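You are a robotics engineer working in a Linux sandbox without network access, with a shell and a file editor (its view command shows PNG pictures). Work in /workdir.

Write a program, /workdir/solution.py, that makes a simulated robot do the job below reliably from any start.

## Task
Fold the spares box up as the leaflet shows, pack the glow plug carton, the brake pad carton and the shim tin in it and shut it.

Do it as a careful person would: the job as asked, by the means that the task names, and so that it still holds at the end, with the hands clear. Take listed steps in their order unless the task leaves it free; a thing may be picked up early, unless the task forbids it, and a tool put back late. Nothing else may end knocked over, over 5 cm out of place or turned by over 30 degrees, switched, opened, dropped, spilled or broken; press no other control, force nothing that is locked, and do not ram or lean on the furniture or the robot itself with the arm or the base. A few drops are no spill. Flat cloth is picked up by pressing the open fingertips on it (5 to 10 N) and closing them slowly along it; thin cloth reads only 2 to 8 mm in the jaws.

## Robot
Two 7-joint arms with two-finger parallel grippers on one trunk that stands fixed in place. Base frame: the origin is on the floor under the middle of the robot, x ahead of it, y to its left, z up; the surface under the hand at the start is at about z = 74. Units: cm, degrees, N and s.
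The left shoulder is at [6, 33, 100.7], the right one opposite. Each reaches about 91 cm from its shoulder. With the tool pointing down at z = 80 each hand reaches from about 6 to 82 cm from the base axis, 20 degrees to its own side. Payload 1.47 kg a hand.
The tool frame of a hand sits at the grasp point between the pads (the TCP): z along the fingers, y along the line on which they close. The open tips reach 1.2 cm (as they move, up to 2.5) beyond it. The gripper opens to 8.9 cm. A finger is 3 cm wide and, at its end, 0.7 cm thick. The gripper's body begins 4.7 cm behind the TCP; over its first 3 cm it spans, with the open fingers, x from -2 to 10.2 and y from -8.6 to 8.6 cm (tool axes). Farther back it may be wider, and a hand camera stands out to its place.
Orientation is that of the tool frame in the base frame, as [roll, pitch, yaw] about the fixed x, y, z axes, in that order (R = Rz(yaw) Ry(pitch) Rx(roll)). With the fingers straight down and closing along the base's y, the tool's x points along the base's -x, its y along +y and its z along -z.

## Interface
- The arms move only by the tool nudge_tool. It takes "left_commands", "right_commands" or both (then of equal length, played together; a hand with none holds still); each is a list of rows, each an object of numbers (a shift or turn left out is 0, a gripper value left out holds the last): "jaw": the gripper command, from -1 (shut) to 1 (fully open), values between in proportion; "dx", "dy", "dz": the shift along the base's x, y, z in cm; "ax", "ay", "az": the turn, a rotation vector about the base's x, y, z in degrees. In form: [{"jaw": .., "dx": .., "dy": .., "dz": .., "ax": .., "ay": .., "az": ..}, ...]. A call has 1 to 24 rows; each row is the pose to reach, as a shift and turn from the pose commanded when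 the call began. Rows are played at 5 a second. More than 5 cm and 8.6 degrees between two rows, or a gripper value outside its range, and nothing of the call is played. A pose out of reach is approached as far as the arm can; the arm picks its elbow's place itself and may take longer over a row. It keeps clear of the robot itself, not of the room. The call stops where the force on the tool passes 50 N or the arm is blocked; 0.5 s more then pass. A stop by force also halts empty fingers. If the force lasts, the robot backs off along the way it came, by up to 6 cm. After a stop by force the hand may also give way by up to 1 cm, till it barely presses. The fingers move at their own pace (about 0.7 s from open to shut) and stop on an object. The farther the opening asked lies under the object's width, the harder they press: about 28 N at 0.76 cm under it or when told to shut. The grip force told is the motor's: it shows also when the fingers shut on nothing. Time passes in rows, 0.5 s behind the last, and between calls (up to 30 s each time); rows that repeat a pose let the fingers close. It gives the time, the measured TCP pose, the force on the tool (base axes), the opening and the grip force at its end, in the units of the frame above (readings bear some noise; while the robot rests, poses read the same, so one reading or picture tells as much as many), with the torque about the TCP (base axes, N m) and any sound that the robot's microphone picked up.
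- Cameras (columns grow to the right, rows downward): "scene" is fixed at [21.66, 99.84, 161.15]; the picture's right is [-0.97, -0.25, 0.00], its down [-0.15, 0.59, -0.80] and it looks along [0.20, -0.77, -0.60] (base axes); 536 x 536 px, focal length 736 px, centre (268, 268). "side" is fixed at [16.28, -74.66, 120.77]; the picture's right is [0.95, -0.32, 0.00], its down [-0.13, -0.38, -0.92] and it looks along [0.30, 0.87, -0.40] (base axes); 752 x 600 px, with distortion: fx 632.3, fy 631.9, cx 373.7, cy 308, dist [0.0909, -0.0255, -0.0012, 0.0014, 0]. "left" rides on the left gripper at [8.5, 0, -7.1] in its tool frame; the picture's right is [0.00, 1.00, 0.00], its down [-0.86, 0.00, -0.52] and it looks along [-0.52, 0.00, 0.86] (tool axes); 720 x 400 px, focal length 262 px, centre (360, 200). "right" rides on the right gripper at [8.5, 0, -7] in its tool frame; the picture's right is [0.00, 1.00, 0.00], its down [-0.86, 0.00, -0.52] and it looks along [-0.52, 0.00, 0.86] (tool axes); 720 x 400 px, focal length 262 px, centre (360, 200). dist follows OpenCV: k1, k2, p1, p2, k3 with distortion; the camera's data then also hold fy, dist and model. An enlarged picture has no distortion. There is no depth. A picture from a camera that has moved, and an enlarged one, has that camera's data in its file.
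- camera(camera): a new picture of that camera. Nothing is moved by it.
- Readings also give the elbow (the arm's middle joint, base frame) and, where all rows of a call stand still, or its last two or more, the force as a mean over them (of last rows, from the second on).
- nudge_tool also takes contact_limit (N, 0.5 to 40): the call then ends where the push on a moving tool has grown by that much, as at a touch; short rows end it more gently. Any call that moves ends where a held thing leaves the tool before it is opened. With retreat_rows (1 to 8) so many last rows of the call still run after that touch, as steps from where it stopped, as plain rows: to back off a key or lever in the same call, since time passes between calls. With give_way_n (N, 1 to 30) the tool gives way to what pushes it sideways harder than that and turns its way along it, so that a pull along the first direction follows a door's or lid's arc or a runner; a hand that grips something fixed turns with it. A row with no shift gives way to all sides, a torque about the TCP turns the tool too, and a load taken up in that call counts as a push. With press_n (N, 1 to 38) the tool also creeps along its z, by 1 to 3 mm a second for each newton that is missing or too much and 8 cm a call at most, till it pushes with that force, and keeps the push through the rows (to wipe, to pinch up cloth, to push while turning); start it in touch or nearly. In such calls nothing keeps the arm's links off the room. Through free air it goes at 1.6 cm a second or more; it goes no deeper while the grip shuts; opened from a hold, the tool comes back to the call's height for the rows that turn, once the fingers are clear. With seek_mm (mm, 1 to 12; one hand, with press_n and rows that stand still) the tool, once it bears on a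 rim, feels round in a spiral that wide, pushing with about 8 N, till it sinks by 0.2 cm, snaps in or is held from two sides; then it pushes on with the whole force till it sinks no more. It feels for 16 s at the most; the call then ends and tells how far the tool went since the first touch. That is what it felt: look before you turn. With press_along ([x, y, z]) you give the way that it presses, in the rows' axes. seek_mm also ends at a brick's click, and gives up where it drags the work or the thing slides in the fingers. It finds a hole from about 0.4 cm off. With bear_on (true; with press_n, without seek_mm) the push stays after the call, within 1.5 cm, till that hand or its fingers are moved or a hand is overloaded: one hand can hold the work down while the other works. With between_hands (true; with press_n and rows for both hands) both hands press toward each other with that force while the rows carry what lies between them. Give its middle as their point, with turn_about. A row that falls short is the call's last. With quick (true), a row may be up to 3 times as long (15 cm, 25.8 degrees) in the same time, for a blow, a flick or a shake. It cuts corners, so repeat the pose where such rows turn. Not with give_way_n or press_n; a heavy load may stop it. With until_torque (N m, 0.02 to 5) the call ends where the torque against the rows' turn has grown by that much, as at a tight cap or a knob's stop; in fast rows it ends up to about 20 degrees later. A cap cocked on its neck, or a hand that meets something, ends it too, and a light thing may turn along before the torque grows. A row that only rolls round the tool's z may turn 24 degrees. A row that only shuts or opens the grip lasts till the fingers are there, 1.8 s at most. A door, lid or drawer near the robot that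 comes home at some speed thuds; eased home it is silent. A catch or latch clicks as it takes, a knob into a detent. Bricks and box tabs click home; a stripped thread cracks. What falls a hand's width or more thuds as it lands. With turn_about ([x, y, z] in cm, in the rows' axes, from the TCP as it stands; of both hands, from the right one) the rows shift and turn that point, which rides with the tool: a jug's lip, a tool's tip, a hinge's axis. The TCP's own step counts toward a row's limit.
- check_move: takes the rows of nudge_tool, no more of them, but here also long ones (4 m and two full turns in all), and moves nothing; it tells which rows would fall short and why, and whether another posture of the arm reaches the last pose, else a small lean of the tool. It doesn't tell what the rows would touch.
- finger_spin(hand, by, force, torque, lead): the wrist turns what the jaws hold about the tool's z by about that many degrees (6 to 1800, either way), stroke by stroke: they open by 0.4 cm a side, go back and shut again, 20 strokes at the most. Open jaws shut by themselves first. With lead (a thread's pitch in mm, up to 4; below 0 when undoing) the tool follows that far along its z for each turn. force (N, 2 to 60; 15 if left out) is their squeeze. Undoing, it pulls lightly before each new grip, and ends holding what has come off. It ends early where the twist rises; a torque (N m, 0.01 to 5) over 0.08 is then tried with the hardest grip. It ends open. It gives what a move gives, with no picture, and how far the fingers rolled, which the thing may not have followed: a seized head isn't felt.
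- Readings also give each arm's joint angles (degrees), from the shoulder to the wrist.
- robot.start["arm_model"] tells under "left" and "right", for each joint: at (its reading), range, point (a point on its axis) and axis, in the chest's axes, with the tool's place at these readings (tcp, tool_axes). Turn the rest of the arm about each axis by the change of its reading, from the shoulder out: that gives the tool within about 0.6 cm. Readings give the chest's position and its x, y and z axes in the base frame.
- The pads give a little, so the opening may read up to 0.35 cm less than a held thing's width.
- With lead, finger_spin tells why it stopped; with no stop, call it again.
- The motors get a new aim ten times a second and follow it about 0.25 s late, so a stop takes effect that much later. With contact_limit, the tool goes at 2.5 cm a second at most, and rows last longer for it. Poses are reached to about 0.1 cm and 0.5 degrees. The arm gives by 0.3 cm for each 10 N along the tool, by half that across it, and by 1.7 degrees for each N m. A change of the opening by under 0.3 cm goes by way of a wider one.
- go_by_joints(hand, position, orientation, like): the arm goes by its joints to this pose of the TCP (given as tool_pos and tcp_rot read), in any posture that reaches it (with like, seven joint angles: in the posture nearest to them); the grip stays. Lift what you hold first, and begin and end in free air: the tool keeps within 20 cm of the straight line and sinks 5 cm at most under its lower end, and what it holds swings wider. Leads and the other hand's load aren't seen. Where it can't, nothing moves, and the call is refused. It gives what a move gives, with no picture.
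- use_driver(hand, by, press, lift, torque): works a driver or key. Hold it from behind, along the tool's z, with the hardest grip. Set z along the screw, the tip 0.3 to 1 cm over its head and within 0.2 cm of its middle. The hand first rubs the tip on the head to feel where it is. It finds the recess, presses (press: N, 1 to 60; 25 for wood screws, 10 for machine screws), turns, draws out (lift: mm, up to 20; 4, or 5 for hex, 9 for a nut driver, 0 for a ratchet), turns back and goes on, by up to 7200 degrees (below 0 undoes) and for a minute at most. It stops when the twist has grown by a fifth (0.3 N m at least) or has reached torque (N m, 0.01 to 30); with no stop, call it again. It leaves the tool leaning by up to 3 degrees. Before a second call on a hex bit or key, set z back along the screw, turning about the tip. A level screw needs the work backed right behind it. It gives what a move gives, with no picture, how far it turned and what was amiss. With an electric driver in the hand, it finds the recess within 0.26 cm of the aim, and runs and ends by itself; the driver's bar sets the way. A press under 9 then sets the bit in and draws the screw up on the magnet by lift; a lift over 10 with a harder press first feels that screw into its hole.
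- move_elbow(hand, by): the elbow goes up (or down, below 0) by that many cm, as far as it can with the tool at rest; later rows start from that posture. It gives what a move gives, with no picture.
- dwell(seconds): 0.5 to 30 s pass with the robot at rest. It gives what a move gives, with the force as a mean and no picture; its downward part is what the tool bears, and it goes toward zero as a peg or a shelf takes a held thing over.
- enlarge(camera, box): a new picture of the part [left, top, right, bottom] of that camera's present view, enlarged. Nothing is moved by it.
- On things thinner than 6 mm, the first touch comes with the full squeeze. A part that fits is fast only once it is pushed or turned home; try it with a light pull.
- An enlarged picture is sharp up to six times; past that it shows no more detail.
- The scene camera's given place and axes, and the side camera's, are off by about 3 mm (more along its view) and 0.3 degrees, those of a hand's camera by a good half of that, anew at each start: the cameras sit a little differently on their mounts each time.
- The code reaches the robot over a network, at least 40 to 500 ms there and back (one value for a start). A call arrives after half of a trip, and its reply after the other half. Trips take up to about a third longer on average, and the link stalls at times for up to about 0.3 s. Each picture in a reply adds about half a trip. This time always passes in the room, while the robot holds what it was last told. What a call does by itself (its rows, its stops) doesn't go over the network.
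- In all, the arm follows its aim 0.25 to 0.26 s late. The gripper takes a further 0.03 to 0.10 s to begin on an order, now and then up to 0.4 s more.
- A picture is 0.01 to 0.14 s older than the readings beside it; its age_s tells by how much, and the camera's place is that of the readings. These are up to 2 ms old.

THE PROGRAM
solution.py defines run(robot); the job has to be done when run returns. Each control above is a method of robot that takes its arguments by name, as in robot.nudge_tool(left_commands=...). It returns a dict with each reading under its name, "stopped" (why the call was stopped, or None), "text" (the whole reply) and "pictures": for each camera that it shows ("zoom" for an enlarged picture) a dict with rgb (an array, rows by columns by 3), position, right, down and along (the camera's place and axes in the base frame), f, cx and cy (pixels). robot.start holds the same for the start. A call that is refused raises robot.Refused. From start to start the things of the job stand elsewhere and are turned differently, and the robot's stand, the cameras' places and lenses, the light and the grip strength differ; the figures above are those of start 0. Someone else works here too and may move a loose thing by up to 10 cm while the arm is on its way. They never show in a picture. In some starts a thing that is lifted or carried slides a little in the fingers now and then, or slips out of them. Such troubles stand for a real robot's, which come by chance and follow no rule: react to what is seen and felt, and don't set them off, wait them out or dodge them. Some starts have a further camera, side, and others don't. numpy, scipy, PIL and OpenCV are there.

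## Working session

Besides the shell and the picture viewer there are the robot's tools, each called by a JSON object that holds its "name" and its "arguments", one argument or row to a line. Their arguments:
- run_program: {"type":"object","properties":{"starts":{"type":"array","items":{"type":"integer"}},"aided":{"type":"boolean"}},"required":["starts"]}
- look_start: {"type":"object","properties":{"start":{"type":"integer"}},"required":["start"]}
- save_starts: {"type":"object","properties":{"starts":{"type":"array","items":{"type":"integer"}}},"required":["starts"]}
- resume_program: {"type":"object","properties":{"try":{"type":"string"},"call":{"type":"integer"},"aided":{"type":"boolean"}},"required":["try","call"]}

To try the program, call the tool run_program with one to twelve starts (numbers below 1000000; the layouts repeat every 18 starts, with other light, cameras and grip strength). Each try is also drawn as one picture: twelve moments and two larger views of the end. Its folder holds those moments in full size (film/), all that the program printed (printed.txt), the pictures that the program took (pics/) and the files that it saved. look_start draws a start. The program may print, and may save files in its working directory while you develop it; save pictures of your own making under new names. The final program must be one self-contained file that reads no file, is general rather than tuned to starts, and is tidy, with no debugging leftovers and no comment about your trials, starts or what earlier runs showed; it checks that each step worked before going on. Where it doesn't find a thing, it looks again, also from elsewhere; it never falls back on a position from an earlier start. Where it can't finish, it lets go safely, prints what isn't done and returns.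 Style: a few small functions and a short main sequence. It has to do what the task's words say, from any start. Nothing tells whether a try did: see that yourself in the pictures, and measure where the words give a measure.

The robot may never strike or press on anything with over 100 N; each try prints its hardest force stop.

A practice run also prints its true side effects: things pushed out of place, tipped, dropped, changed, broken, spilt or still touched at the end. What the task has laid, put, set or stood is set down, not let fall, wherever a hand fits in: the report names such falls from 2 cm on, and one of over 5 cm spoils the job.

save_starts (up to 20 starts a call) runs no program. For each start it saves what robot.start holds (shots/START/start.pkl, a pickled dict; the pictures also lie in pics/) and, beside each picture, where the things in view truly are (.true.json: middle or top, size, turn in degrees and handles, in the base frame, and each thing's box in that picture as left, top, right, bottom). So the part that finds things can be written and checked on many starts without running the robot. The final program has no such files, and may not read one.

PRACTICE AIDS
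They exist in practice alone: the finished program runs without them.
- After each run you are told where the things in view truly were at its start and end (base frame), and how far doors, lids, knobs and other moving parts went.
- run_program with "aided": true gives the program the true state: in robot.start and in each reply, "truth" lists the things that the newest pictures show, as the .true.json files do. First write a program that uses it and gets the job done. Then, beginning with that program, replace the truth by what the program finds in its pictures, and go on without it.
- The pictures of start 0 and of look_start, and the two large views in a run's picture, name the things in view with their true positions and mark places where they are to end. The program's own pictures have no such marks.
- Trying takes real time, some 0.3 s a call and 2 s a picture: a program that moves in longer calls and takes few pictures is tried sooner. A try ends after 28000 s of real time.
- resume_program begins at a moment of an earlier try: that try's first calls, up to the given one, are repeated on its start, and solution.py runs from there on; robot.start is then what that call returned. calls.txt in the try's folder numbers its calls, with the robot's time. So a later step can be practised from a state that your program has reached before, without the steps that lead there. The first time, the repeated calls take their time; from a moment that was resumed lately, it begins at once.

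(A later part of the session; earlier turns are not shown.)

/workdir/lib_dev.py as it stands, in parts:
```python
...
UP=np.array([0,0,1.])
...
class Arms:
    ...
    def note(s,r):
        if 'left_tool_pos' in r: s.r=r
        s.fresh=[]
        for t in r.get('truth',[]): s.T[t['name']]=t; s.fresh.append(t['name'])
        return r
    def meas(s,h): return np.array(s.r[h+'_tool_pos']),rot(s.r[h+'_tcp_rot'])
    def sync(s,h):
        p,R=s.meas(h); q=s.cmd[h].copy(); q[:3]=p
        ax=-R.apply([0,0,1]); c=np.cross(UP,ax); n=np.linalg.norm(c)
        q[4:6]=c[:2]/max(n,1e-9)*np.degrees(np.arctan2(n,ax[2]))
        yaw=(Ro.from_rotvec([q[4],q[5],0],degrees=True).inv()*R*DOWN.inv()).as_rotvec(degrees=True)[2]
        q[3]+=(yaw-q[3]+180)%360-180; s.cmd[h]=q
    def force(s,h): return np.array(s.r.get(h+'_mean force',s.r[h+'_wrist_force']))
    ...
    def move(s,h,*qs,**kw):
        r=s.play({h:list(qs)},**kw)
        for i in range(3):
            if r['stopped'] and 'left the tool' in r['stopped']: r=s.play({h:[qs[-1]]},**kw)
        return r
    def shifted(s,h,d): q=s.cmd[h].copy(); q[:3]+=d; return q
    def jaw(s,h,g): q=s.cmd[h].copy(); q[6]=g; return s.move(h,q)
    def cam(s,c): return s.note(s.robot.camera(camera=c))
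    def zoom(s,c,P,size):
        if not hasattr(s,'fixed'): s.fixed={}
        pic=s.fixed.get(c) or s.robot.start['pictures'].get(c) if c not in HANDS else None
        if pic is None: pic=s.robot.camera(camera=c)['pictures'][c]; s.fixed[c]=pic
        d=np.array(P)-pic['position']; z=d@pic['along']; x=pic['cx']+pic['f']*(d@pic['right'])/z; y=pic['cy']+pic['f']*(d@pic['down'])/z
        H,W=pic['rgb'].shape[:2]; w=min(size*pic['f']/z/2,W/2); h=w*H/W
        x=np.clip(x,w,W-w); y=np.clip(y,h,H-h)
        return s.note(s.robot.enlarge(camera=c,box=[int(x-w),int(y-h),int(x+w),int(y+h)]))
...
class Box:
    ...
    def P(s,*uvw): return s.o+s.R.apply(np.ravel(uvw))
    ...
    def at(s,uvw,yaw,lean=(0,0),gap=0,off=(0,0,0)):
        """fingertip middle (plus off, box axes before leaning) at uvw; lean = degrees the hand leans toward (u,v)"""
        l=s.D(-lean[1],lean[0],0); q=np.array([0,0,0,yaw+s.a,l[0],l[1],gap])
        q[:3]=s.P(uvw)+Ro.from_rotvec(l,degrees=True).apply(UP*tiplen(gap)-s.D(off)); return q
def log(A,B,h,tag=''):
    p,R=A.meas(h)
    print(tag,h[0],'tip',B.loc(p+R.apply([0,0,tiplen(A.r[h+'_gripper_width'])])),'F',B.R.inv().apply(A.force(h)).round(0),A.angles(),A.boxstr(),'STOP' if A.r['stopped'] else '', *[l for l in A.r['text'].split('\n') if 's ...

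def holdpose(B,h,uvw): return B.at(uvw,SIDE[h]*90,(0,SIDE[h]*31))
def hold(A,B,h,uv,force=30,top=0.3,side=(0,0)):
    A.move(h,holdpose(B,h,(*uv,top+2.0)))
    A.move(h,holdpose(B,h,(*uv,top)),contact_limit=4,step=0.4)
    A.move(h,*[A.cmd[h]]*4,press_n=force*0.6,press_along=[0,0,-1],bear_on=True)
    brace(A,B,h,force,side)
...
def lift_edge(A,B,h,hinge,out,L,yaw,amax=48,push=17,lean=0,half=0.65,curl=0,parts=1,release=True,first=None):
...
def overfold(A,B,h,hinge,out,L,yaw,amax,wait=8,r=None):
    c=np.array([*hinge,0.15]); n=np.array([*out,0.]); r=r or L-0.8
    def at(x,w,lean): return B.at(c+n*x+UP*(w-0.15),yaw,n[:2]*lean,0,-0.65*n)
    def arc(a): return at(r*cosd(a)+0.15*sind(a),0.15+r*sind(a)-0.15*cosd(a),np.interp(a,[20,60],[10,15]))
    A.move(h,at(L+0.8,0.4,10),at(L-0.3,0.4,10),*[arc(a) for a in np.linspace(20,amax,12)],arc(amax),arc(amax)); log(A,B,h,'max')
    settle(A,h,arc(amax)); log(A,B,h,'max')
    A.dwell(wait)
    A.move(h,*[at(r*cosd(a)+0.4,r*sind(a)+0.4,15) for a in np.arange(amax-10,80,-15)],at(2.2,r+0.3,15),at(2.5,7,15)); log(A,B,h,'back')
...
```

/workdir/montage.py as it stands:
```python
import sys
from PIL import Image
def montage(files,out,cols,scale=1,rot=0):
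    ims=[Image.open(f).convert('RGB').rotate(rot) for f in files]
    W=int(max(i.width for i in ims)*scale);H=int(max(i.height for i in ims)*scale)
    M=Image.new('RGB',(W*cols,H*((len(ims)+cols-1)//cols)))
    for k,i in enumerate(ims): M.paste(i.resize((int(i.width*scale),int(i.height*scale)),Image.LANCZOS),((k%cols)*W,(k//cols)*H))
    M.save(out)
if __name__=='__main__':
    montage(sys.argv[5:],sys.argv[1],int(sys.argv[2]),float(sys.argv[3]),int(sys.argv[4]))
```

{"name": "resume_program", "arguments": {
  "try": "029_start0",
  "call": 125,
  "aided": true
}}

```text
start 0: the program ran to its end; ended at 338 s after 55 calls; force stops 1, the hardest at 63 N; side effects: spares box lid is still touched; picture: runs/030_start0/film.png
truly, at the start (base frame, cm): spares box middle [42.0, -3.0, 74.1], turned -86.0 degrees; glow plug carton middle [30.9, 18.3, 74.9], turned -6.0 degrees; spares box inside top [42.2, -3.0, 74.3], turned -86.0 degrees; brake pad carton middle [39.6, 17.0, 74.9], turned -138.0 degrees; shim tin middle [38.9, -19.8, 74.9], turned -121.0 degrees; spares box right side middle [42.7, -12.8, 74.1], turned to 0.0 degrees (shut 90.0, open 0.0); spares box right back ear middle [52.0, -12.1, 74.1], turned to 0.0 degrees (shut 90.0, open 0.0); spares box right front ear middle [33.2, -13.4, 74.1], turned to -0.0 degrees (shut 90.0, open 0.0); spares box back wall middle [51.3, -2.4, 74.1], turned to -0.0 degrees (shut 90.0, open 0.0); spares box front wall middle [32.7, -3.7, 74.1], turned to -0.0 degrees (shut 90.0, open 0.0); spares box wall top middle [30.3, -3.8, 74.1], turned to -0.0 degrees (shut 90.0, open 0.0); spares box right lid wing middle [61.0, -10.5, 74.1], turned to 0.0 degrees (shut 90.0, open 0.0); spares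 box inner wall middle [27.8, -4.0, 74.1], turned to 0.0 degrees (shut 90.0, open 0.0); spares box lid middle [60.1, -1.8, 74.1], turned to 0.0 degrees (shut 90.0, open 0.0); spares box left side middle [41.4, 6.8, 74.1], turned to 0.0 degrees (shut 90.0, open 0.0); spares box left back ear middle [50.6, 7.4, 74.1], turned to 0.0 degrees (shut 90.0, open 0.0)
truly, at the end (base frame, cm): spares box middle [37.2, -3.5, 74.2], turned -86.0 degrees; glow plug carton middle [30.9, 18.3, 74.9], turned -6.0 degrees; spares box inside top [37.3, -3.5, 74.3], turned -86.0 degrees; brake pad carton middle [39.6, 17.0, 74.9], turned -138.0 degrees; shim tin middle [38.9, -19.8, 74.9], turned -121.0 degrees; spares box lid middle [55.2, -2.1, 74.1], turned to 0.1 degrees (shut 90.0, open 0.0); spares box right lid wing middle [56.0, -9.1, 75.7], turned to 94.3 degrees (shut 90.0, open 0.0); spares box lid flap middle [63.6, -1.5, 74.1], turned to 0.3 degrees (shut 90.0, open 0.0); spares box left lid wing middle [55.0, 4.7, 75.7], turned to 102.5 degrees (shut 90.0, open 0.0); spares box back wall middle [46.5, -2.8, 74.1], turned to -0.1 degrees (shut 90.0, open 0.0); spares box right back ear middle [44.4, -8.2, 76.3], turned to 89.7 degrees (shut 90.0, open 0.0); spares box left back ear middle [43.6, 2.3, 76.4], turned to 89.6 degrees (shut 90.0, open 0.0); spares box right side middle [37.7, -11.1, 76.3], turned to 89.3 degrees (shut 90.0, open 0.0); spares box left side middle [36.6, 4.2, 76.3], turned to 88.4 degrees (shut 90.0, open 0.0); spares box inner wall middle [30.7, -4.0, 76.5], turned to 101.4 degrees (shut 90.0, open 0.0); spares box wall top middle [30.3, -4.0, 78.5], turned to 77.5 degrees (shut 90.0, open 0.0)
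truly, parts that move: spares box right side turns from 90 (shut) to 0 (open) degrees: 0 at the start, 0 to 90.2 on the way, 89.3 at the end; spares box right back ear turns from 90 (shut) to 0 (open) degrees: 0 at the start, 0 to 89.9 on the way, 89.7 at the end; spares box right front ear turns from 90 (shut) to 0 (open) degrees: -0 at the start, -0 to 89.8 on the way, 89.6 at the end; spares box back wall turns from 90 (shut) to 0 (open) degrees: -0 at the start, -0.6 to 0.4 on the way, -0.1 at the end; spares box front wall turns from 90 (shut) to 0 (open) degrees: -0 at the start, -0 to 90.3 on the way, 89.6 at the end; spares box wall top turns from 90 (shut) to 0 (open) degrees: -0 at the start, -0 to 95.6 on the way, 77.5 at the end; spares box right lid wing turns from 90 (shut) to 0 (open) degrees: 0 at the start, 0 to 159 on the way, 94.3 at the end; spares box inner wall turns from 90 (shut) to 0 (open) degrees: 0 at the start, 0 to 109.5 on the way, 101.4 at the end
 r tip [-7.06 -0.32  8.59] F [0. 0. 0.] LS=88 RS=89 LF=90 RF=90 LB=90 RB=90 FW=90 WT=74 IW=104 box 37.0,-3.6 -86 
SHORT right stopped in row 10 (left hand): the force on the tool passed its limit at 63 N (the reading []
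SHORT left stopped in row 10 (left hand): the force on the tool passed its limit at 63 N (the reading []
hold l tip [18.89  0.13  1.02] F [-3.  1. 31.] WT=76 box 37.1,-3.7 -86 
edge r tip [ 19.11 -11.1    0.  ] F [ -4. -17.   6.] IW=102 box 37.2,-3.7 -85 
lift 52 give 1.38 r tip [19.08 -9.72  2.67] F [ -3. -12.   7.] RW=52 box 37.2,-3.6 -85 
rel r tip [ 19.06 -12.17   2.96] F [ 0. -0.  1.] RW=22 box 37.2,-3.6 -85 
max r tip [19.16 -5.49  1.12] F [-2. -3.  4.] RW=153 box 37.2,-3.6 -85 
max r tip [19.07 -5.22  1.03] F [ 1. -4.  4.] RW=159 box 37.2,-3.6 -85 
back r tip [ 19.22 -10.22   6.81] F [ 1. -0.  0.] RW=94 box 37.2,-3.6 -85 
 r tip [ 19.22 -10.22   6.81] F [ 1. -0.  0.]  box 37.2,-3.6 -85 
hold r tip [19.18 -0.49  1.02] F [-3. -0. 31.]  box 37.0,-3.5 -85 
edge l tip [19.09 11.48 -0.01] F [-4. 17.  6.]  box 37.1,-3.5 -85 
lift 52 give 1.32 l tip [19.13 10.34  2.47] F [-3. 14.  7.] LW=47 box 37.1,-3.5 -85 
rel l tip [18.95 12.72  2.94] F [-0.  1. -0.] LW=19 box 37.1,-3.5 -85 
max l tip [19.17  5.27  0.91] F [1. 1. 4.] LW=164 box 37.2,-3.5 -86 
max l tip [19.07  5.14  0.61] F [2. 2. 5.] LW=172 box 37.2,-3.5 -86 
back l tip [18.96 10.36  6.7 ] F [-1.  1.  0.] LW=102 box 37.2,-3.5 -86 
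 l tip [18.96 10.36  6.7 ] F [-1.  1.  0.]  box 37.2,-3.5 -86
```

View /workdir/runs/030_start0/film.png

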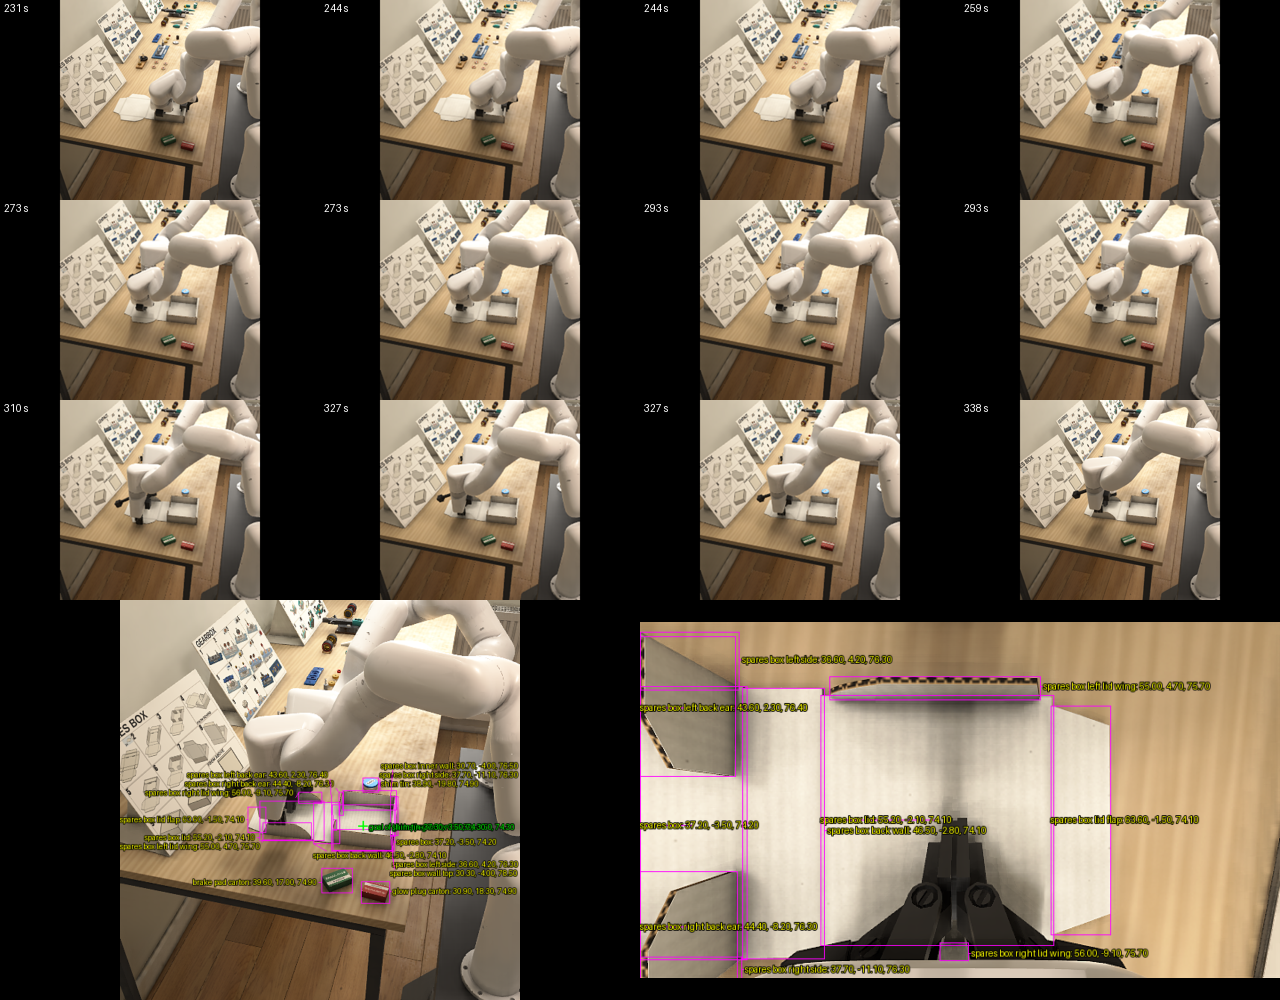

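```bash
cd /workdir; ls runs/030_start0/film runs/030_start0/pics; tail -56 runs/030_start0/calls.txt | head -20
```

```text
runs/030_start0/film:
00_231s.png
01_244s.png
02_244s.png
03_259s.png
04_273s.png
05_273s.png
06_293s.png
07_293s.png
08_310s.png
09_327s.png
10_327s.png
11_338s.png

runs/030_start0/pics:
159_left.json
159_left.png
160_side.json
160_side.png
167_left.json
167_left.png
168_side.json
168_side.png
193_side.json
193_side.png
216_side.json
216_side.png
217_side.json
217_side.png
218_zoom.json
218_zoom.png
125 244.1 s nudge_tool
126 244.1 s camera
127 244.3 s camera
128 245.2 s nudge_tool
129 246.3 s nudge_tool
130 247.7 s nudge_tool
131 249.8 s nudge_tool
132 250.8 s nudge_tool
133 252.0 s nudge_tool
134 252.1 s camera
135 252.2 s camera
136 253.1 s nudge_tool
137 255.7 s nudge_tool
138 256.8 s nudge_tool
139 258.6 s nudge_tool
140 260.2 s nudge_tool
141 261.6 s nudge_tool
142 263.0 s nudge_tool
143 265.1 s nudge_tool
144 267.1 s nudge_tool
```

```bash
cd /workdir
cat > exp.py <<'E'

def run(robot):
    A=Arms(robot); A.cam('right'); A.cam('side'); B=Box(A)
    h='left'; o='right'; A.cmd[h][6]=0; A.cmd[o][6]=0
    A.move(o,A.shifted(o,UP*2)); hold(A,B,o,(17.5,-1),32); log(A,B,o,'hold')
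    A.move(h,B.at((29,12,7),180),B.at((29,9,7),270),B.at((29.3,2,6),270))
    lift_edge(A,B,h,(24.6,2),(1,0),3.45,270,amax=52,push=18)
    overfold(A,B,h,(24.6,2),(1,0),3.45,270,165,wait=6)
    A.cam('right'); log(A,B,h)
    # right hand to the front wall
    A.move(h,B.at((22,16,9),270))
    A.move(o,A.shifted(o,UP*8),B.at((-6.8,-3,8),-90,(0,-20),3),B.at((-6.8,-3,2),-90,(0,-20),3))
    A.jaw(o,0); A.move(o,A.shifted(o,UP*4)); A.cam('side'); log(A,B,o)
    A.zoom('side',B.P(12,0,2),44)
E
cat lib_dev.py exp.py > solution.py; tail -1 runs/030_start0/calls.txt
```

```text
180 338.3 s enlarge
```

{"name": "resume_program", "arguments": {
  "try": "030_start0",
  "call": 180,
  "aided": true
}}

```text
start 0: the program ran to its end; ended at 390 s after 31 calls; force stops 2, the hardest at 63 N; side effects: spares box front is still touched; spares box inner is still touched; picture: runs/031_start0/film.png
truly, at the start (base frame, cm): spares box middle [42.0, -3.0, 74.1], turned -86.0 degrees; glow plug carton middle [30.9, 18.3, 74.9], turned -6.0 degrees; spares box inside top [42.2, -3.0, 74.3], turned -86.0 degrees; brake pad carton middle [39.6, 17.0, 74.9], turned -138.0 degrees; shim tin middle [38.9, -19.8, 74.9], turned -121.0 degrees; spares box right side middle [42.7, -12.8, 74.1], turned to 0.0 degrees (shut 90.0, open 0.0); spares box right back ear middle [52.0, -12.1, 74.1], turned to 0.0 degrees (shut 90.0, open 0.0); spares box right front ear middle [33.2, -13.4, 74.1], turned to -0.0 degrees (shut 90.0, open 0.0); spares box back wall middle [51.3, -2.4, 74.1], turned to -0.0 degrees (shut 90.0, open 0.0); spares box front wall middle [32.7, -3.7, 74.1], turned to -0.0 degrees (shut 90.0, open 0.0); spares box wall top middle [30.3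, -3.8, 74.1], turned to -0.0 degrees (shut 90.0, open 0.0); spares box right lid wing middle [61.0, -10.5, 74.1], turned to 0.0 degrees (shut 90.0, open 0.0); spares box inner wall middle [27.8, -4.0, 74.1], turned to 0.0 degrees (shut 90.0, open 0.0); spares box lid middle [60.1, -1.8, 74.1], turned to 0.0 degrees (shut 90.0, open 0.0); spares box left side middle [41.4, 6.8, 74.1], turned to 0.0 degrees (shut 90.0, open 0.0); spares box left back ear middle [50.6, 7.4, 74.1], turned to 0.0 degrees (shut 90.0, open 0.0)
truly, at the end (base frame, cm): spares box middle [36.7, -4.0, 78.0], turned -86.0 degrees; glow plug carton middle [30.9, 18.3, 74.9], turned -6.0 degrees; spares box inside top [36.9, -4.0, 78.2], turned -86.0 degrees; brake pad carton middle [39.6, 17.0, 74.9], turned -138.0 degrees; shim tin middle [38.9, -19.8, 74.9], turned -121.0 degrees; spares box right front ear middle [30.3, -9.4, 80.3], turned to 89.6 degrees (shut 90.0, open 0.0); spares box inner wall middle [30.3, -4.5, 80.4], turned to 101.0 degrees (shut 90.0, open 0.0); spares box front wall middle [29.6, -4.5, 80.3], turned to 89.6 degrees (shut 90.0, open 0.0); spares box wall top middle [30.0, -4.5, 82.5], turned to 79.5 degrees (shut 90.0, open 0.0); spares box right side middle [37.3, -11.7, 80.2], turned to 89.1 degrees (shut 90.0, open 0.0); spares box left lid wing middle [54.7, 4.0, 79.0], turned to 102.4 degrees (shut 90.0, open 0.0); spares box left side middle [36.3, 3.7, 80.2], turned to 88.6 degrees (shut 90.0, open 0.0); spares box right back ear middle [43.9, -8.8, 80.1], turned to 89.5 degrees (shut 90.0, open 0.0); spares box left back ear middle [43.3, 1.7, 80.1], turned to 89.4 degrees (shut 90.0, open 0.0); spares box back wall middle [46.0, -3.4, 77.8], turned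 to -1.6 degrees (shut 90.0, open 0.0); spares box lid flap middle [63.0, -2.3, 77.7], turned to 22.7 degrees (shut 90.0, open 0.0)
truly, parts that move: spares box right side turns from 90 (shut) to 0 (open) degrees: 0 at the start, 0 to 90 on the way, 89.1 at the end; spares box right back ear turns from 90 (shut) to 0 (open) degrees: 0 at the start, 0 to 89.9 on the way, 89.5 at the end; spares box right front ear turns from 90 (shut) to 0 (open) degrees: -0 at the start, -0 to 90.1 on the way, 89.6 at the end; spares box back wall turns from 90 (shut) to 0 (open) degrees: -0 at the start, -1.6 to 0.4 on the way, -1.6 at the end; spares box front wall turns from 90 (shut) to 0 (open) degrees: -0 at the start, -0 to 90.3 on the way, 89.6 at the end; spares box wall top turns from 90 (shut) to 0 (open) degrees: -0 at the start, -0 to 79.5 on the way, 79.5 at the end; spares box right lid wing turns from 90 (shut) to 0 (open) degrees: 0 at the start, 0 to 159 on the way, 94.3 at the end; spares box inner wall turns from 90 (shut) to 0 (open) degrees: 0 at the start, 0 to 109.5 on the way, 101 at the end
hold r tip [17.45 -1.28  1.  ] F [-2.  1. 30.] LS=88 RS=89 RF=90 LB=90 RB=90 IW=101 LW=102 RW=94 box 36.1,-3.8 -86 
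edge l tip [27.29  1.96  0.35] F [17. -2.  0.] FL=6 box 35.9,-4.1 -85 
lift 52 give 0.91 l tip [25.37  1.75  2.7 ] F [-1. -0.  0.] FL=23 box 35.9,-4.1 -85 
rel l tip [28.49  1.77  3.43] F [0. 0. 0.]  box 35.9,-4.1 -85 
max l tip [22.66  2.13  0.83] F [ 0.  0. -0.]  box 35.9,-4.1 -85 
max l tip [22.74  1.95  0.77] F [ 0. -0.  0.]  box 35.9,-4.1 -85 
SHORT left None ['left hand out of reach, approached as far as the arm can: row 6 (row 6: the arm is stretched; short by 0.9 cm and 0.0 degrees)']
back l tip [26.46  1.91  2.82] F [-0. -1.  0.]  box 35.9,-4.1 -85 
 l tip [26.46  1.91  2.82] F [-0. -1.  0.]  box 35.9,-4.1 -85 
SHORT right stopped in row 1 (right hand): the force on the tool passed its limit at 50 N (the reading []
 r tip [-7.35 -3.28  4.78] F [-0. -0. -1.] FW=90 WT=80 BW=-2 box 36.7,-4.0 -86 t1
```

```bash
cd /workdir
cat >> lib_dev.py <<'E'
def liftoff(A,h,d=3.5):
    A.move(h,A.shifted(h,UP*d)); A.sync(h); A.dirty[h]=False
E
cat > exp.py <<'E'

def run(robot):
    A=Arms(robot); A.cam('right'); A.cam('side'); B=Box(A)
    h='left'; o='right'; A.cmd[h][6]=0; A.cmd[o][6]=0
    liftoff(A,o); hold(A,B,o,(17,-1),32); A.cam('right'); B=Box(A); log(A,B,o,'hold')
    A.move(h,B.at((29,12,7),180),B.at((29,9,7),270),B.at((29.3,2,6),270))
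    lift_edge(A,B,h,(24.6,2),(1,0),3.45,270,amax=52,push=18)
    overfold(A,B,h,(24.6,2),(1,0),3.45,270,165,wait=6)
    A.cam('right'); log(A,B,h)
    # right hand to the front wall
    A.move(h,A.shifted(h,UP*4),B.at((20,16,9),270))
    liftoff(A,o); A.move(o,A.shifted(o,UP*5),B.at((-6.8,-3,8),-90,(0,-20),3),B.at((-6.8,-3,2.2),-90,(0,-20),3))
    A.jaw(o,0); A.move(o,A.shifted(o,UP*4)); A.cam('side'); log(A,B,o)
    A.zoom('side',B.P(12,0,2),44)
E
cat lib_dev.py exp.py > solution.py
```

```text
(no output)
```

{"name": "resume_program", "arguments": {
  "try": "030_start0",
  "call": 180,
  "aided": true
}}

```text
start 0: the program ran to its end; ended at 387 s after 32 calls; force stops 0; side effects: spares box front is still touched; spares box inner is still touched; picture: runs/032_start0/film.png
truly, at the start (base frame, cm): spares box middle [42.0, -3.0, 74.1], turned -86.0 degrees; glow plug carton middle [30.9, 18.3, 74.9], turned -6.0 degrees; spares box inside top [42.2, -3.0, 74.3], turned -86.0 degrees; brake pad carton middle [39.6, 17.0, 74.9], turned -138.0 degrees; shim tin middle [38.9, -19.8, 74.9], turned -121.0 degrees; spares box right side middle [42.7, -12.8, 74.1], turned to 0.0 degrees (shut 90.0, open 0.0); spares box right back ear middle [52.0, -12.1, 74.1], turned to 0.0 degrees (shut 90.0, open 0.0); spares box right front ear middle [33.2, -13.4, 74.1], turned to -0.0 degrees (shut 90.0, open 0.0); spares box back wall middle [51.3, -2.4, 74.1], turned to -0.0 degrees (shut 90.0, open 0.0); spares box front wall middle [32.7, -3.7, 74.1], turned to -0.0 degrees (shut 90.0, open 0.0); spares box wall top middle [30.3, -3.8, 74.1], turned to -0.0 degrees (shut 90.0, open 0.0); spares box right lid wing middle [61.0, -10.5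, 74.1], turned to 0.0 degrees (shut 90.0, open 0.0); spares box inner wall middle [27.8, -4.0, 74.1], turned to 0.0 degrees (shut 90.0, open 0.0); spares box lid middle [60.1, -1.8, 74.1], turned to 0.0 degrees (shut 90.0, open 0.0); spares box left side middle [41.4, 6.8, 74.1], turned to 0.0 degrees (shut 90.0, open 0.0); spares box left back ear middle [50.6, 7.4, 74.1], turned to 0.0 degrees (shut 90.0, open 0.0)
truly, at the end (base frame, cm): spares box middle [37.2, -4.1, 78.2], turned -86.0 degrees; glow plug carton middle [30.9, 18.3, 74.9], turned -6.0 degrees; spares box inside top [37.3, -4.1, 78.3], turned -86.0 degrees; brake pad carton middle [39.6, 17.0, 74.9], turned -138.0 degrees; shim tin middle [38.9, -19.8, 74.9], turned -121.0 degrees; spares box right front ear middle [30.7, -9.5, 80.4], turned to 89.6 degrees (shut 90.0, open 0.0); spares box wall top middle [30.4, -4.5, 82.6], turned to 77.9 degrees (shut 90.0, open 0.0); spares box inner wall middle [30.7, -4.5, 80.6], turned to 102.5 degrees (shut 90.0, open 0.0); spares box front wall middle [30.0, -4.6, 80.4], turned to 89.6 degrees (shut 90.0, open 0.0); spares box lid flap middle [61.7, -2.4, 79.2], turned to 97.6 degrees (shut 90.0, open 0.0); spares box right side middle [37.7, -11.7, 80.3], turned to 89.3 degrees (shut 90.0, open 0.0); spares box left lid wing middle [55.1, 4.0, 79.3], turned to 102.4 degrees (shut 90.0, open 0.0); spares box lid middle [55.2, -2.8, 77.7], turned to -0.4 degrees (shut 90.0, open 0.0); spares box left side middle [36.6, 3.6, 80.4], turned to 88.5 degrees (shut 90.0, open 0.0); spares box right lid wing middle [56.1, -9.9, 79.3], turned to 94.2 degrees (shut 90.0, open 0.0); spares box right back ear middle [44.4, -8.8, 80.3], turned to 89.6 degrees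 (shut 90.0, open 0.0)
truly, parts that move: spares box right side turns from 90 (shut) to 0 (open) degrees: 0 at the start, 0 to 89.3 on the way, 89.3 at the end; spares box right back ear turns from 90 (shut) to 0 (open) degrees: 0 at the start, 0 to 89.7 on the way, 89.6 at the end; spares box right front ear turns from 90 (shut) to 0 (open) degrees: -0 at the start, -0 to 89.6 on the way, 89.6 at the end; spares box back wall turns from 90 (shut) to 0 (open) degrees: -0 at the start, -0.2 to -0 on the way, -0.1 at the end; spares box front wall turns from 90 (shut) to 0 (open) degrees: -0 at the start, -0 to 89.6 on the way, 89.6 at the end; spares box wall top turns from 90 (shut) to 0 (open) degrees: -0 at the start, -0 to 78.2 on the way, 77.9 at the end; spares box right lid wing turns from 90 (shut) to 0 (open) degrees: 0 at the start, 0 to 94.3 on the way, 94.2 at the end; spares box inner wall turns from 90 (shut) to 0 (open) degrees: 0 at the start, 0 to 102.5 on the way, 102.5 at the end
hold r tip [17.25 -0.95  0.99] F [-2.  1. 30.] LS=88 RS=89 RF=90 LB=90 RB=90 IW=101 LW=102 RW=94 box 37.1,-3.5 -86 
edge l tip [28.36  2.    0.27] F [17.  0.  0.] FL=5 box 36.8,-3.8 -85 
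lift 52 give 1.00 l tip [26.79  1.96  2.97] F [7. 1. 5.] FL=58 box 36.8,-3.8 -84 
rel l tip [29.43  1.65  3.19] F [1. 0. 0.] FL=26 box 36.8,-3.8 -84 
max l tip [22.73  2.    1.09] F [ 1. -0.  4.] FL=156 box 36.8,-3.8 -84 
max l tip [22.67  1.99  0.78] F [-0.  0.  4.] FL=164 box 36.8,-3.8 -84 
SHORT left None ['left hand out of reach, approached as far as the arm can: row 6 (row 6: the arm is stretched; short by 1.0 cm and 0.0 degrees)']
back l tip [26.47  1.73  2.9 ] F [-1. -1.  0.] FL=98 box 36.8,-3.8 -84 
 l tip [26.47  1.73  2.9 ] F [-1. -1.  0.]  box 36.8,-3.8 -84 
SHORT left None ['left hand out of reach, approached as far as the arm can: row 1 (row 1: the arm is stretched; short by 1.1 cm and 0.0 degrees)']
 r tip [-6.84 -2.81  6.44] F [ 0. -1. -0.] FW=90 WT=78 box 37.1,-4.1 -86
```

```bash
cd /workdir; cat > exp.py <<'E'

def run(robot):
    A=Arms(robot); A.cam('right'); A.cam('side'); B=Box(A)
    h='left'; o='right'; A.cmd[h][6]=0; A.cmd[o][6]=0; A.cmd[h][3]=274+(A.cmd[h][3]-274+180)%360-180
    A.move(h,B.at((26.5,12,3),270),B.at((18,16,8),270),B.at((16,14,6),180),B.at((16,14,6),90,(0,60)))
    A.move(o,A.shifted(o,UP*4))
    f=lambda u,w: B.at((u,5.5,w),90,(0,60))
    A.move(h,f(16,3.5)); A.move(o,A.shifted(o,-UP*8),step=1); A.cam('side'); log(A,B,h)
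    for p in [(14,5),(11.5,6.5),(9.5,7),(8.3,7.5),(7,9),(5,9.5)]:
        A.move(h,f(*p),f(*p),step=1); A.cam('side'); log(A,B,h,str(B.R.inv().apply(A.force(o)).round(0)))
    A.zoom('side',B.P(2,0,6),44)
    A.jaw(o,3); A.move(o,A.shifted(o,UP*4),B.at((-12,-3,6),-90,(-20,0),3),B.at((-9,-1,1),-90,(-30,0),0)); A.cam('side'); log(A,B,h)
    for p in [(3,9.8),(1,9.3),(0,8.3),(-1,7.5),(-2,6.9),(-2.5,6.4),(-2.6,6.1),(-2.7,5.9)]:
        A.move(h,f(*p),f(*p),step=1); A.cam('side'); log(A,B,h)
    A.zoom('side',B.P(0,0,3),30)
    A.move(h,f(-2.7,14),step=1); A.cam('side'); log(A,B,h)
    A.zoom('side',B.P(0,0,3),30)
E
cat lib_dev.py exp.py > solution.py; tail -1 runs/032_start0/calls.txt
```

```text
212 387.1 s enlarge
```

{"name": "resume_program", "arguments": {
  "try": "032_start0",
  "call": 212,
  "aided": true
}}

```text
start 0: the program ran to its end; ended at 429 s after 45 calls; force stops 1, the hardest at 50 N; side effects: spares box is still touched; spares box lid is still touched; spares box roll is still touched; picture: runs/033_start0/film.png
truly, at the start (base frame, cm): spares box middle [42.0, -3.0, 74.1], turned -86.0 degrees; glow plug carton middle [30.9, 18.3, 74.9], turned -6.0 degrees; spares box inside top [42.2, -3.0, 74.3], turned -86.0 degrees; brake pad carton middle [39.6, 17.0, 74.9], turned -138.0 degrees; shim tin middle [38.9, -19.8, 74.9], turned -121.0 degrees; spares box right side middle [42.7, -12.8, 74.1], turned to 0.0 degrees (shut 90.0, open 0.0); spares box right back ear middle [52.0, -12.1, 74.1], turned to 0.0 degrees (shut 90.0, open 0.0); spares box right front ear middle [33.2, -13.4, 74.1], turned to -0.0 degrees (shut 90.0, open 0.0); spares box back wall middle [51.3, -2.4, 74.1], turned to -0.0 degrees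 (shut 90.0, open 0.0); spares box front wall middle [32.7, -3.7, 74.1], turned to -0.0 degrees (shut 90.0, open 0.0); spares box wall top middle [30.3, -3.8, 74.1], turned to -0.0 degrees (shut 90.0, open 0.0); spares box right lid wing middle [61.0, -10.5, 74.1], turned to 0.0 degrees (shut 90.0, open 0.0); spares box inner wall middle [27.8, -4.0, 74.1], turned to 0.0 degrees (shut 90.0, open 0.0); spares box lid middle [60.1, -1.8, 74.1], turned to 0.0 degrees (shut 90.0, open 0.0); spares box left side middle [41.4, 6.8, 74.1], turned to 0.0 degrees (shut 90.0, open 0.0); spares box left back ear middle [50.6, 7.4, 74.1], turned to 0.0 degrees (shut 90.0, open 0.0)
truly, at the end (base frame, cm): spares box middle [30.6, -8.8, 75.3], turned -66.0 degrees; glow plug carton middle [30.9, 18.3, 74.9], turned -6.0 degrees; spares box inside top [30.7, -8.7, 75.5], turned -66.0 degrees; brake pad carton middle [39.6, 17.0, 74.9], turned -138.0 degrees; shim tin middle [38.9, -19.8, 74.9], turned -121.0 degrees; spares box left lid wing middle [32.0, 0.2, 86.8], turned to 102.3 degrees (shut 90.0, open 0.0); spares box left side middle [27.1, -1.8, 76.9], turned to 89.0 degrees (shut 90.0, open 0.0); spares box left front ear middle [22.1, -7.0, 76.1], turned to 89.6 degrees (shut 90.0, open 0.0); spares box inner wall middle [24.4, -11.4, 76.6], turned to 92.8 degrees (shut 90.0, open 0.0); spares box wall top middle [23.7, -11.6, 78.6], turned to 86.3 degrees (shut 90.0, open 0.0); spares box front wall middle [23.8, -11.7, 76.4], turned to 89.5 degrees (shut 90.0, open 0.0); spares box left back ear middle [34.3, -1.2, 78.1], turned to 89.8 degrees (shut 90.0, open 0.0); spares box lid middle [36.3, -5.4, 87.2], turned to 12.5 degrees (shut 90.0, open 0.0); spares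 box right front ear middle [26.1, -16.1, 76.8], turned to 89.6 degrees (shut 90.0, open 0.0); spares box lid flap middle [33.8, -6.0, 93.3], turned to 97.7 degrees (shut 90.0, open 0.0); spares box back wall middle [37.2, -5.6, 78.5], turned to 76.6 degrees (shut 90.0, open 0.0)
truly, parts that move: spares box right side turns from 90 (shut) to 0 (open) degrees: 0 at the start, 0 to 89.3 on the way, 89.3 at the end; spares box right back ear turns from 90 (shut) to 0 (open) degrees: 0 at the start, 0 to 89.8 on the way, 89.8 at the end; spares box right front ear turns from 90 (shut) to 0 (open) degrees: -0 at the start, -0 to 90 on the way, 89.6 at the end; spares box back wall turns from 90 (shut) to 0 (open) degrees: -0 at the start, -1.5 to 90.8 on the way, 76.6 at the end; spares box front wall turns from 90 (shut) to 0 (open) degrees: -0 at the start, -0 to 90.6 on the way, 89.5 at the end; spares box wall top turns from 90 (shut) to 0 (open) degrees: -0 at the start, -0 to 86.3 on the way, 86.3 at the end; spares box right lid wing turns from 90 (shut) to 0 (open) degrees: 0 at the start, 0 to 94.3 on the way, 94.2 at the end; spares box inner wall turns from 90 (shut) to 0 (open) degrees: 0 at the start, 0 to 102.6 on the way, 92.8 at the end
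 l tip [16.1   5.73  3.45] F [-0.  1. -2.] LS=89 RS=89 RF=90 LB=89 FW=91 WT=79 IW=101 BW=24 LID=8 LW=102 FL=98 box 37.4,-4.4 -87 t3  heard: click, click
[-2. -1.  2.] l tip [13.88  5.4   5.06] F [2. 2. 0.] BW=44 box 37.2,-4.4 -87 t2 
[-1. -2.  0.] l tip [11.27  5.38  6.6 ] F [ 1.  1. -1.] BW=66 box 37.3,-4.3 -86 t2 
[-1.  0. -0.] l tip [9.38 5.5  7.04] F [ 1. -0. -1.] BW=79 box 37.2,-4.3 -86 t2 
[-1. -0.  0.] l tip [8.14 5.53 7.61] F [ 2. -1. -1.] BW=90 LID=5 box 37.2,-4.3 -86 t2 
[-3. -1.  2.] l tip [6.94 5.63 8.99] F [ 4.  0. -1.] LID=15 box 37.1,-4.2 -85 t2 
[-8. -2.  2.] l tip [5.5  5.71 9.63] F [8. 3. 0.] LB=93 LID=25 box 36.9,-4.1 -84 t2 
SHORT right stopped in row 7 (right hand): the force on the tool passed its limit at 50 N (the reading []
 l tip [4.97 5.47 9.51] F [ 0. -0. -0.] LB=90 WT=86 IW=93 BW=46 LID=9 box 30.6,-8.8 -66 t9 STOP
 l tip [2.93 5.49 9.78] F [1. 1. 0.] BW=51 box 30.6,-8.8 -66 t9 
 l tip [0.97 5.54 9.24] F [ 1.  1. -1.] BW=61 box 30.6,-8.8 -66 t9 
 l tip [-0.01  5.44  8.16] F [-0. -0.  0.] RB=90 BW=66 box 30.6,-8.8 -66 t9 
 l tip [-1.02  5.39  7.39] F [1. 1. 0.] BW=71 box 30.6,-8.8 -66 t9 
 l tip [-2.12  5.46  6.93] F [ 1. -0.  0.] BW=80 box 30.6,-8.8 -66 t9 
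 l tip [-2.63  5.47  6.41] F [ 1. -1.  1.] BW=86 box 30.7,-8.7 -66 t9 
 l tip [-2.7   5.43  6.09] F [1. 1. 1.] BW=88 box 30.6,-8.8 -66 t8 
 l tip [-2.75  5.43  5.84] F [1. 1. 1.] BW=90 box 30.6,-8.8 -66 t8 
 l tip [-2.83  5.53 13.93] F [ 0. -1. -0.] BW=77 LID=12 box 30.6,-8.8 -66 t9
```

```bash
cd /workdir; ls runs/033_start0/pics | grep zoom.png; python3 montage.py tmp/m.png 2 0.85 0 $(ls runs/033_start0/pics/*zoom.png) runs/032_start0/pics/$(ls runs/032_start0/pics | grep zoom.png | tail -1); sed -n 213,232p runs/033_start0/calls.txt
```

```text
256_zoom.png
279_zoom.png
300_zoom.png
303_zoom.png
213 387.2 s camera
214 387.4 s camera
215 392.1 s nudge_tool
216 397.0 s nudge_tool
217 397.8 s nudge_tool
218 399.0 s nudge_tool
219 401.2 s nudge_tool
220 401.3 s camera
221 402.8 s nudge_tool
222 402.8 s camera
223 404.3 s nudge_tool
224 404.4 s camera
225 405.8 s nudge_tool
226 405.9 s camera
227 407.2 s nudge_tool
228 407.3 s camera
229 408.5 s nudge_tool
230 408.6 s camera
231 410.1 s nudge_tool
232 410.2 s camera
```

View /workdir/tmp/m.png

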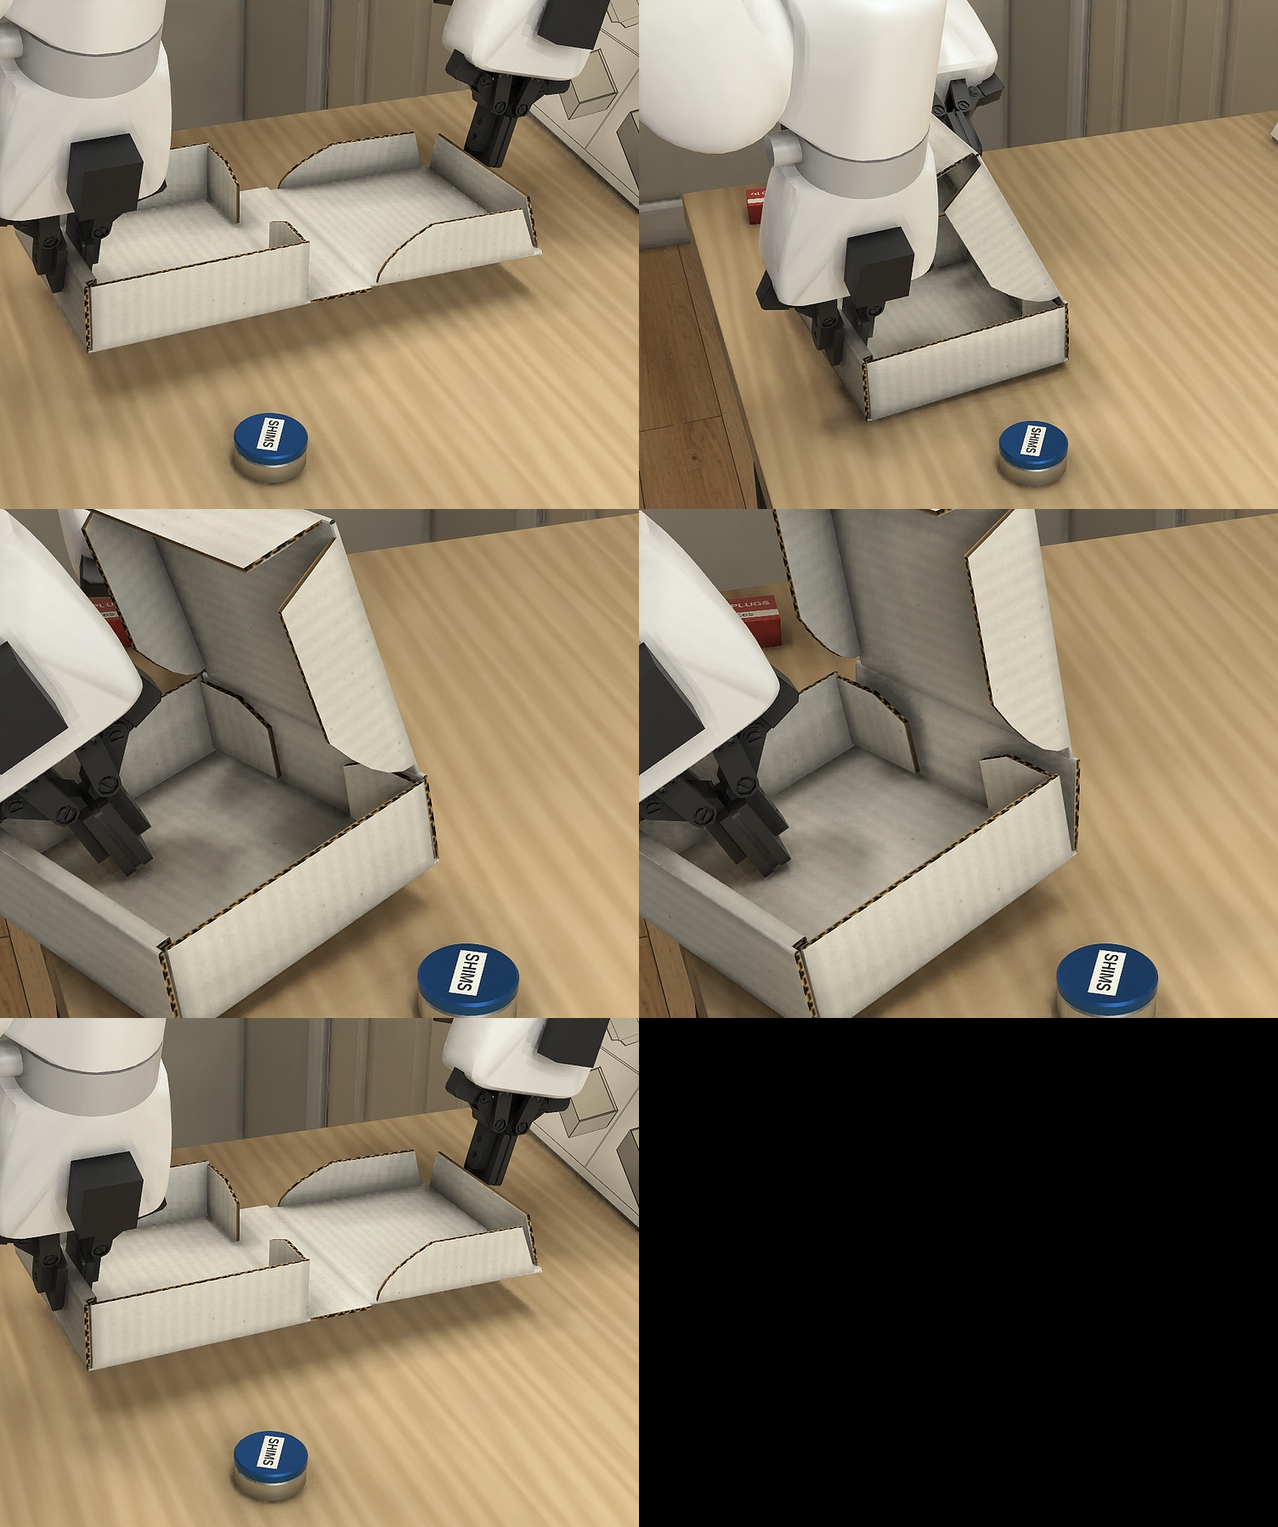

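```bash
cd /workdir
python3 - <<'E'
s=open('lib_dev.py').read()
s=s.replace("""        s.fresh=[]
""","""        s.fresh=[]
        for l in r.get('text','').split('\\n'):
            if 'heard' in l: print('   ',l)
""")
s=s.replace(""", *[l for l in A.r['text'].split('\\n') if 'sound' in l or 'click' in l or 'heard' in l])""",")")
open('lib_dev.py','w').write(s)
E
cat > exp.py <<'E'

def run(robot):
    A=Arms(robot); A.cam('right'); A.cam('side'); B=Box(A)
    h='left'; o='right'; A.cmd[h][6]=0; A.cmd[o][6]=0; A.cmd[h][3]=94+(A.cmd[h][3]-94+180)%360-180
    f=lambda u,w: B.at((u,5.5,w),90,(0,60))
    A.move(h,f(12,6.5),f(15,4.5)); A.cam('side'); log(A,B,h)
    A.jaw(o,3); A.move(o,A.shifted(o,UP*4)); A.jaw(o,0); A.cam('side'); B=Box(A);  log(A,B,o)
    A.move(o,B.at((-6.7,0,5.5),-90)); A.move(o,B.at((-6.7,0,4),-90),contact_limit=5,step=0.3); A.cam('side'); log(A,B,o)
    for k in range(3): q=A.shifted(o,-UP*0.25); A.move(o,q,q); A.cam('side'); log(A,B,o)
    liftoff(A,o); A.cam('side'); log(A,B,o)
    A.move(o,B.at((-11,-1,7),-90,(-20,0)),B.at((-8.2,0,1),-90,(-35,0),0)); A.cam('side'); log(A,B,h)
    for p in [(11.5,6.5),(8.3,7.5),(7,8.5),(5,9),(3,9.2),(1,8.8),(0,8.1),(-1,7.4),(-2,6.8),(-2.5,6.4),(-2.6,6.1),(-2.7,5.9)]:
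        A.move(h,f(*p),f(*p),step=1); A.cam('side'); log(A,B,h)
    A.zoom('side',B.P(0,0,3),30)
    A.move(h,f(-2.7,14),step=1); A.cam('side'); log(A,B,h)
    A.zoom('side',B.P(0,0,3),30)
E
cat lib_dev.py exp.py > solution.py
```

```text
(no output)
```

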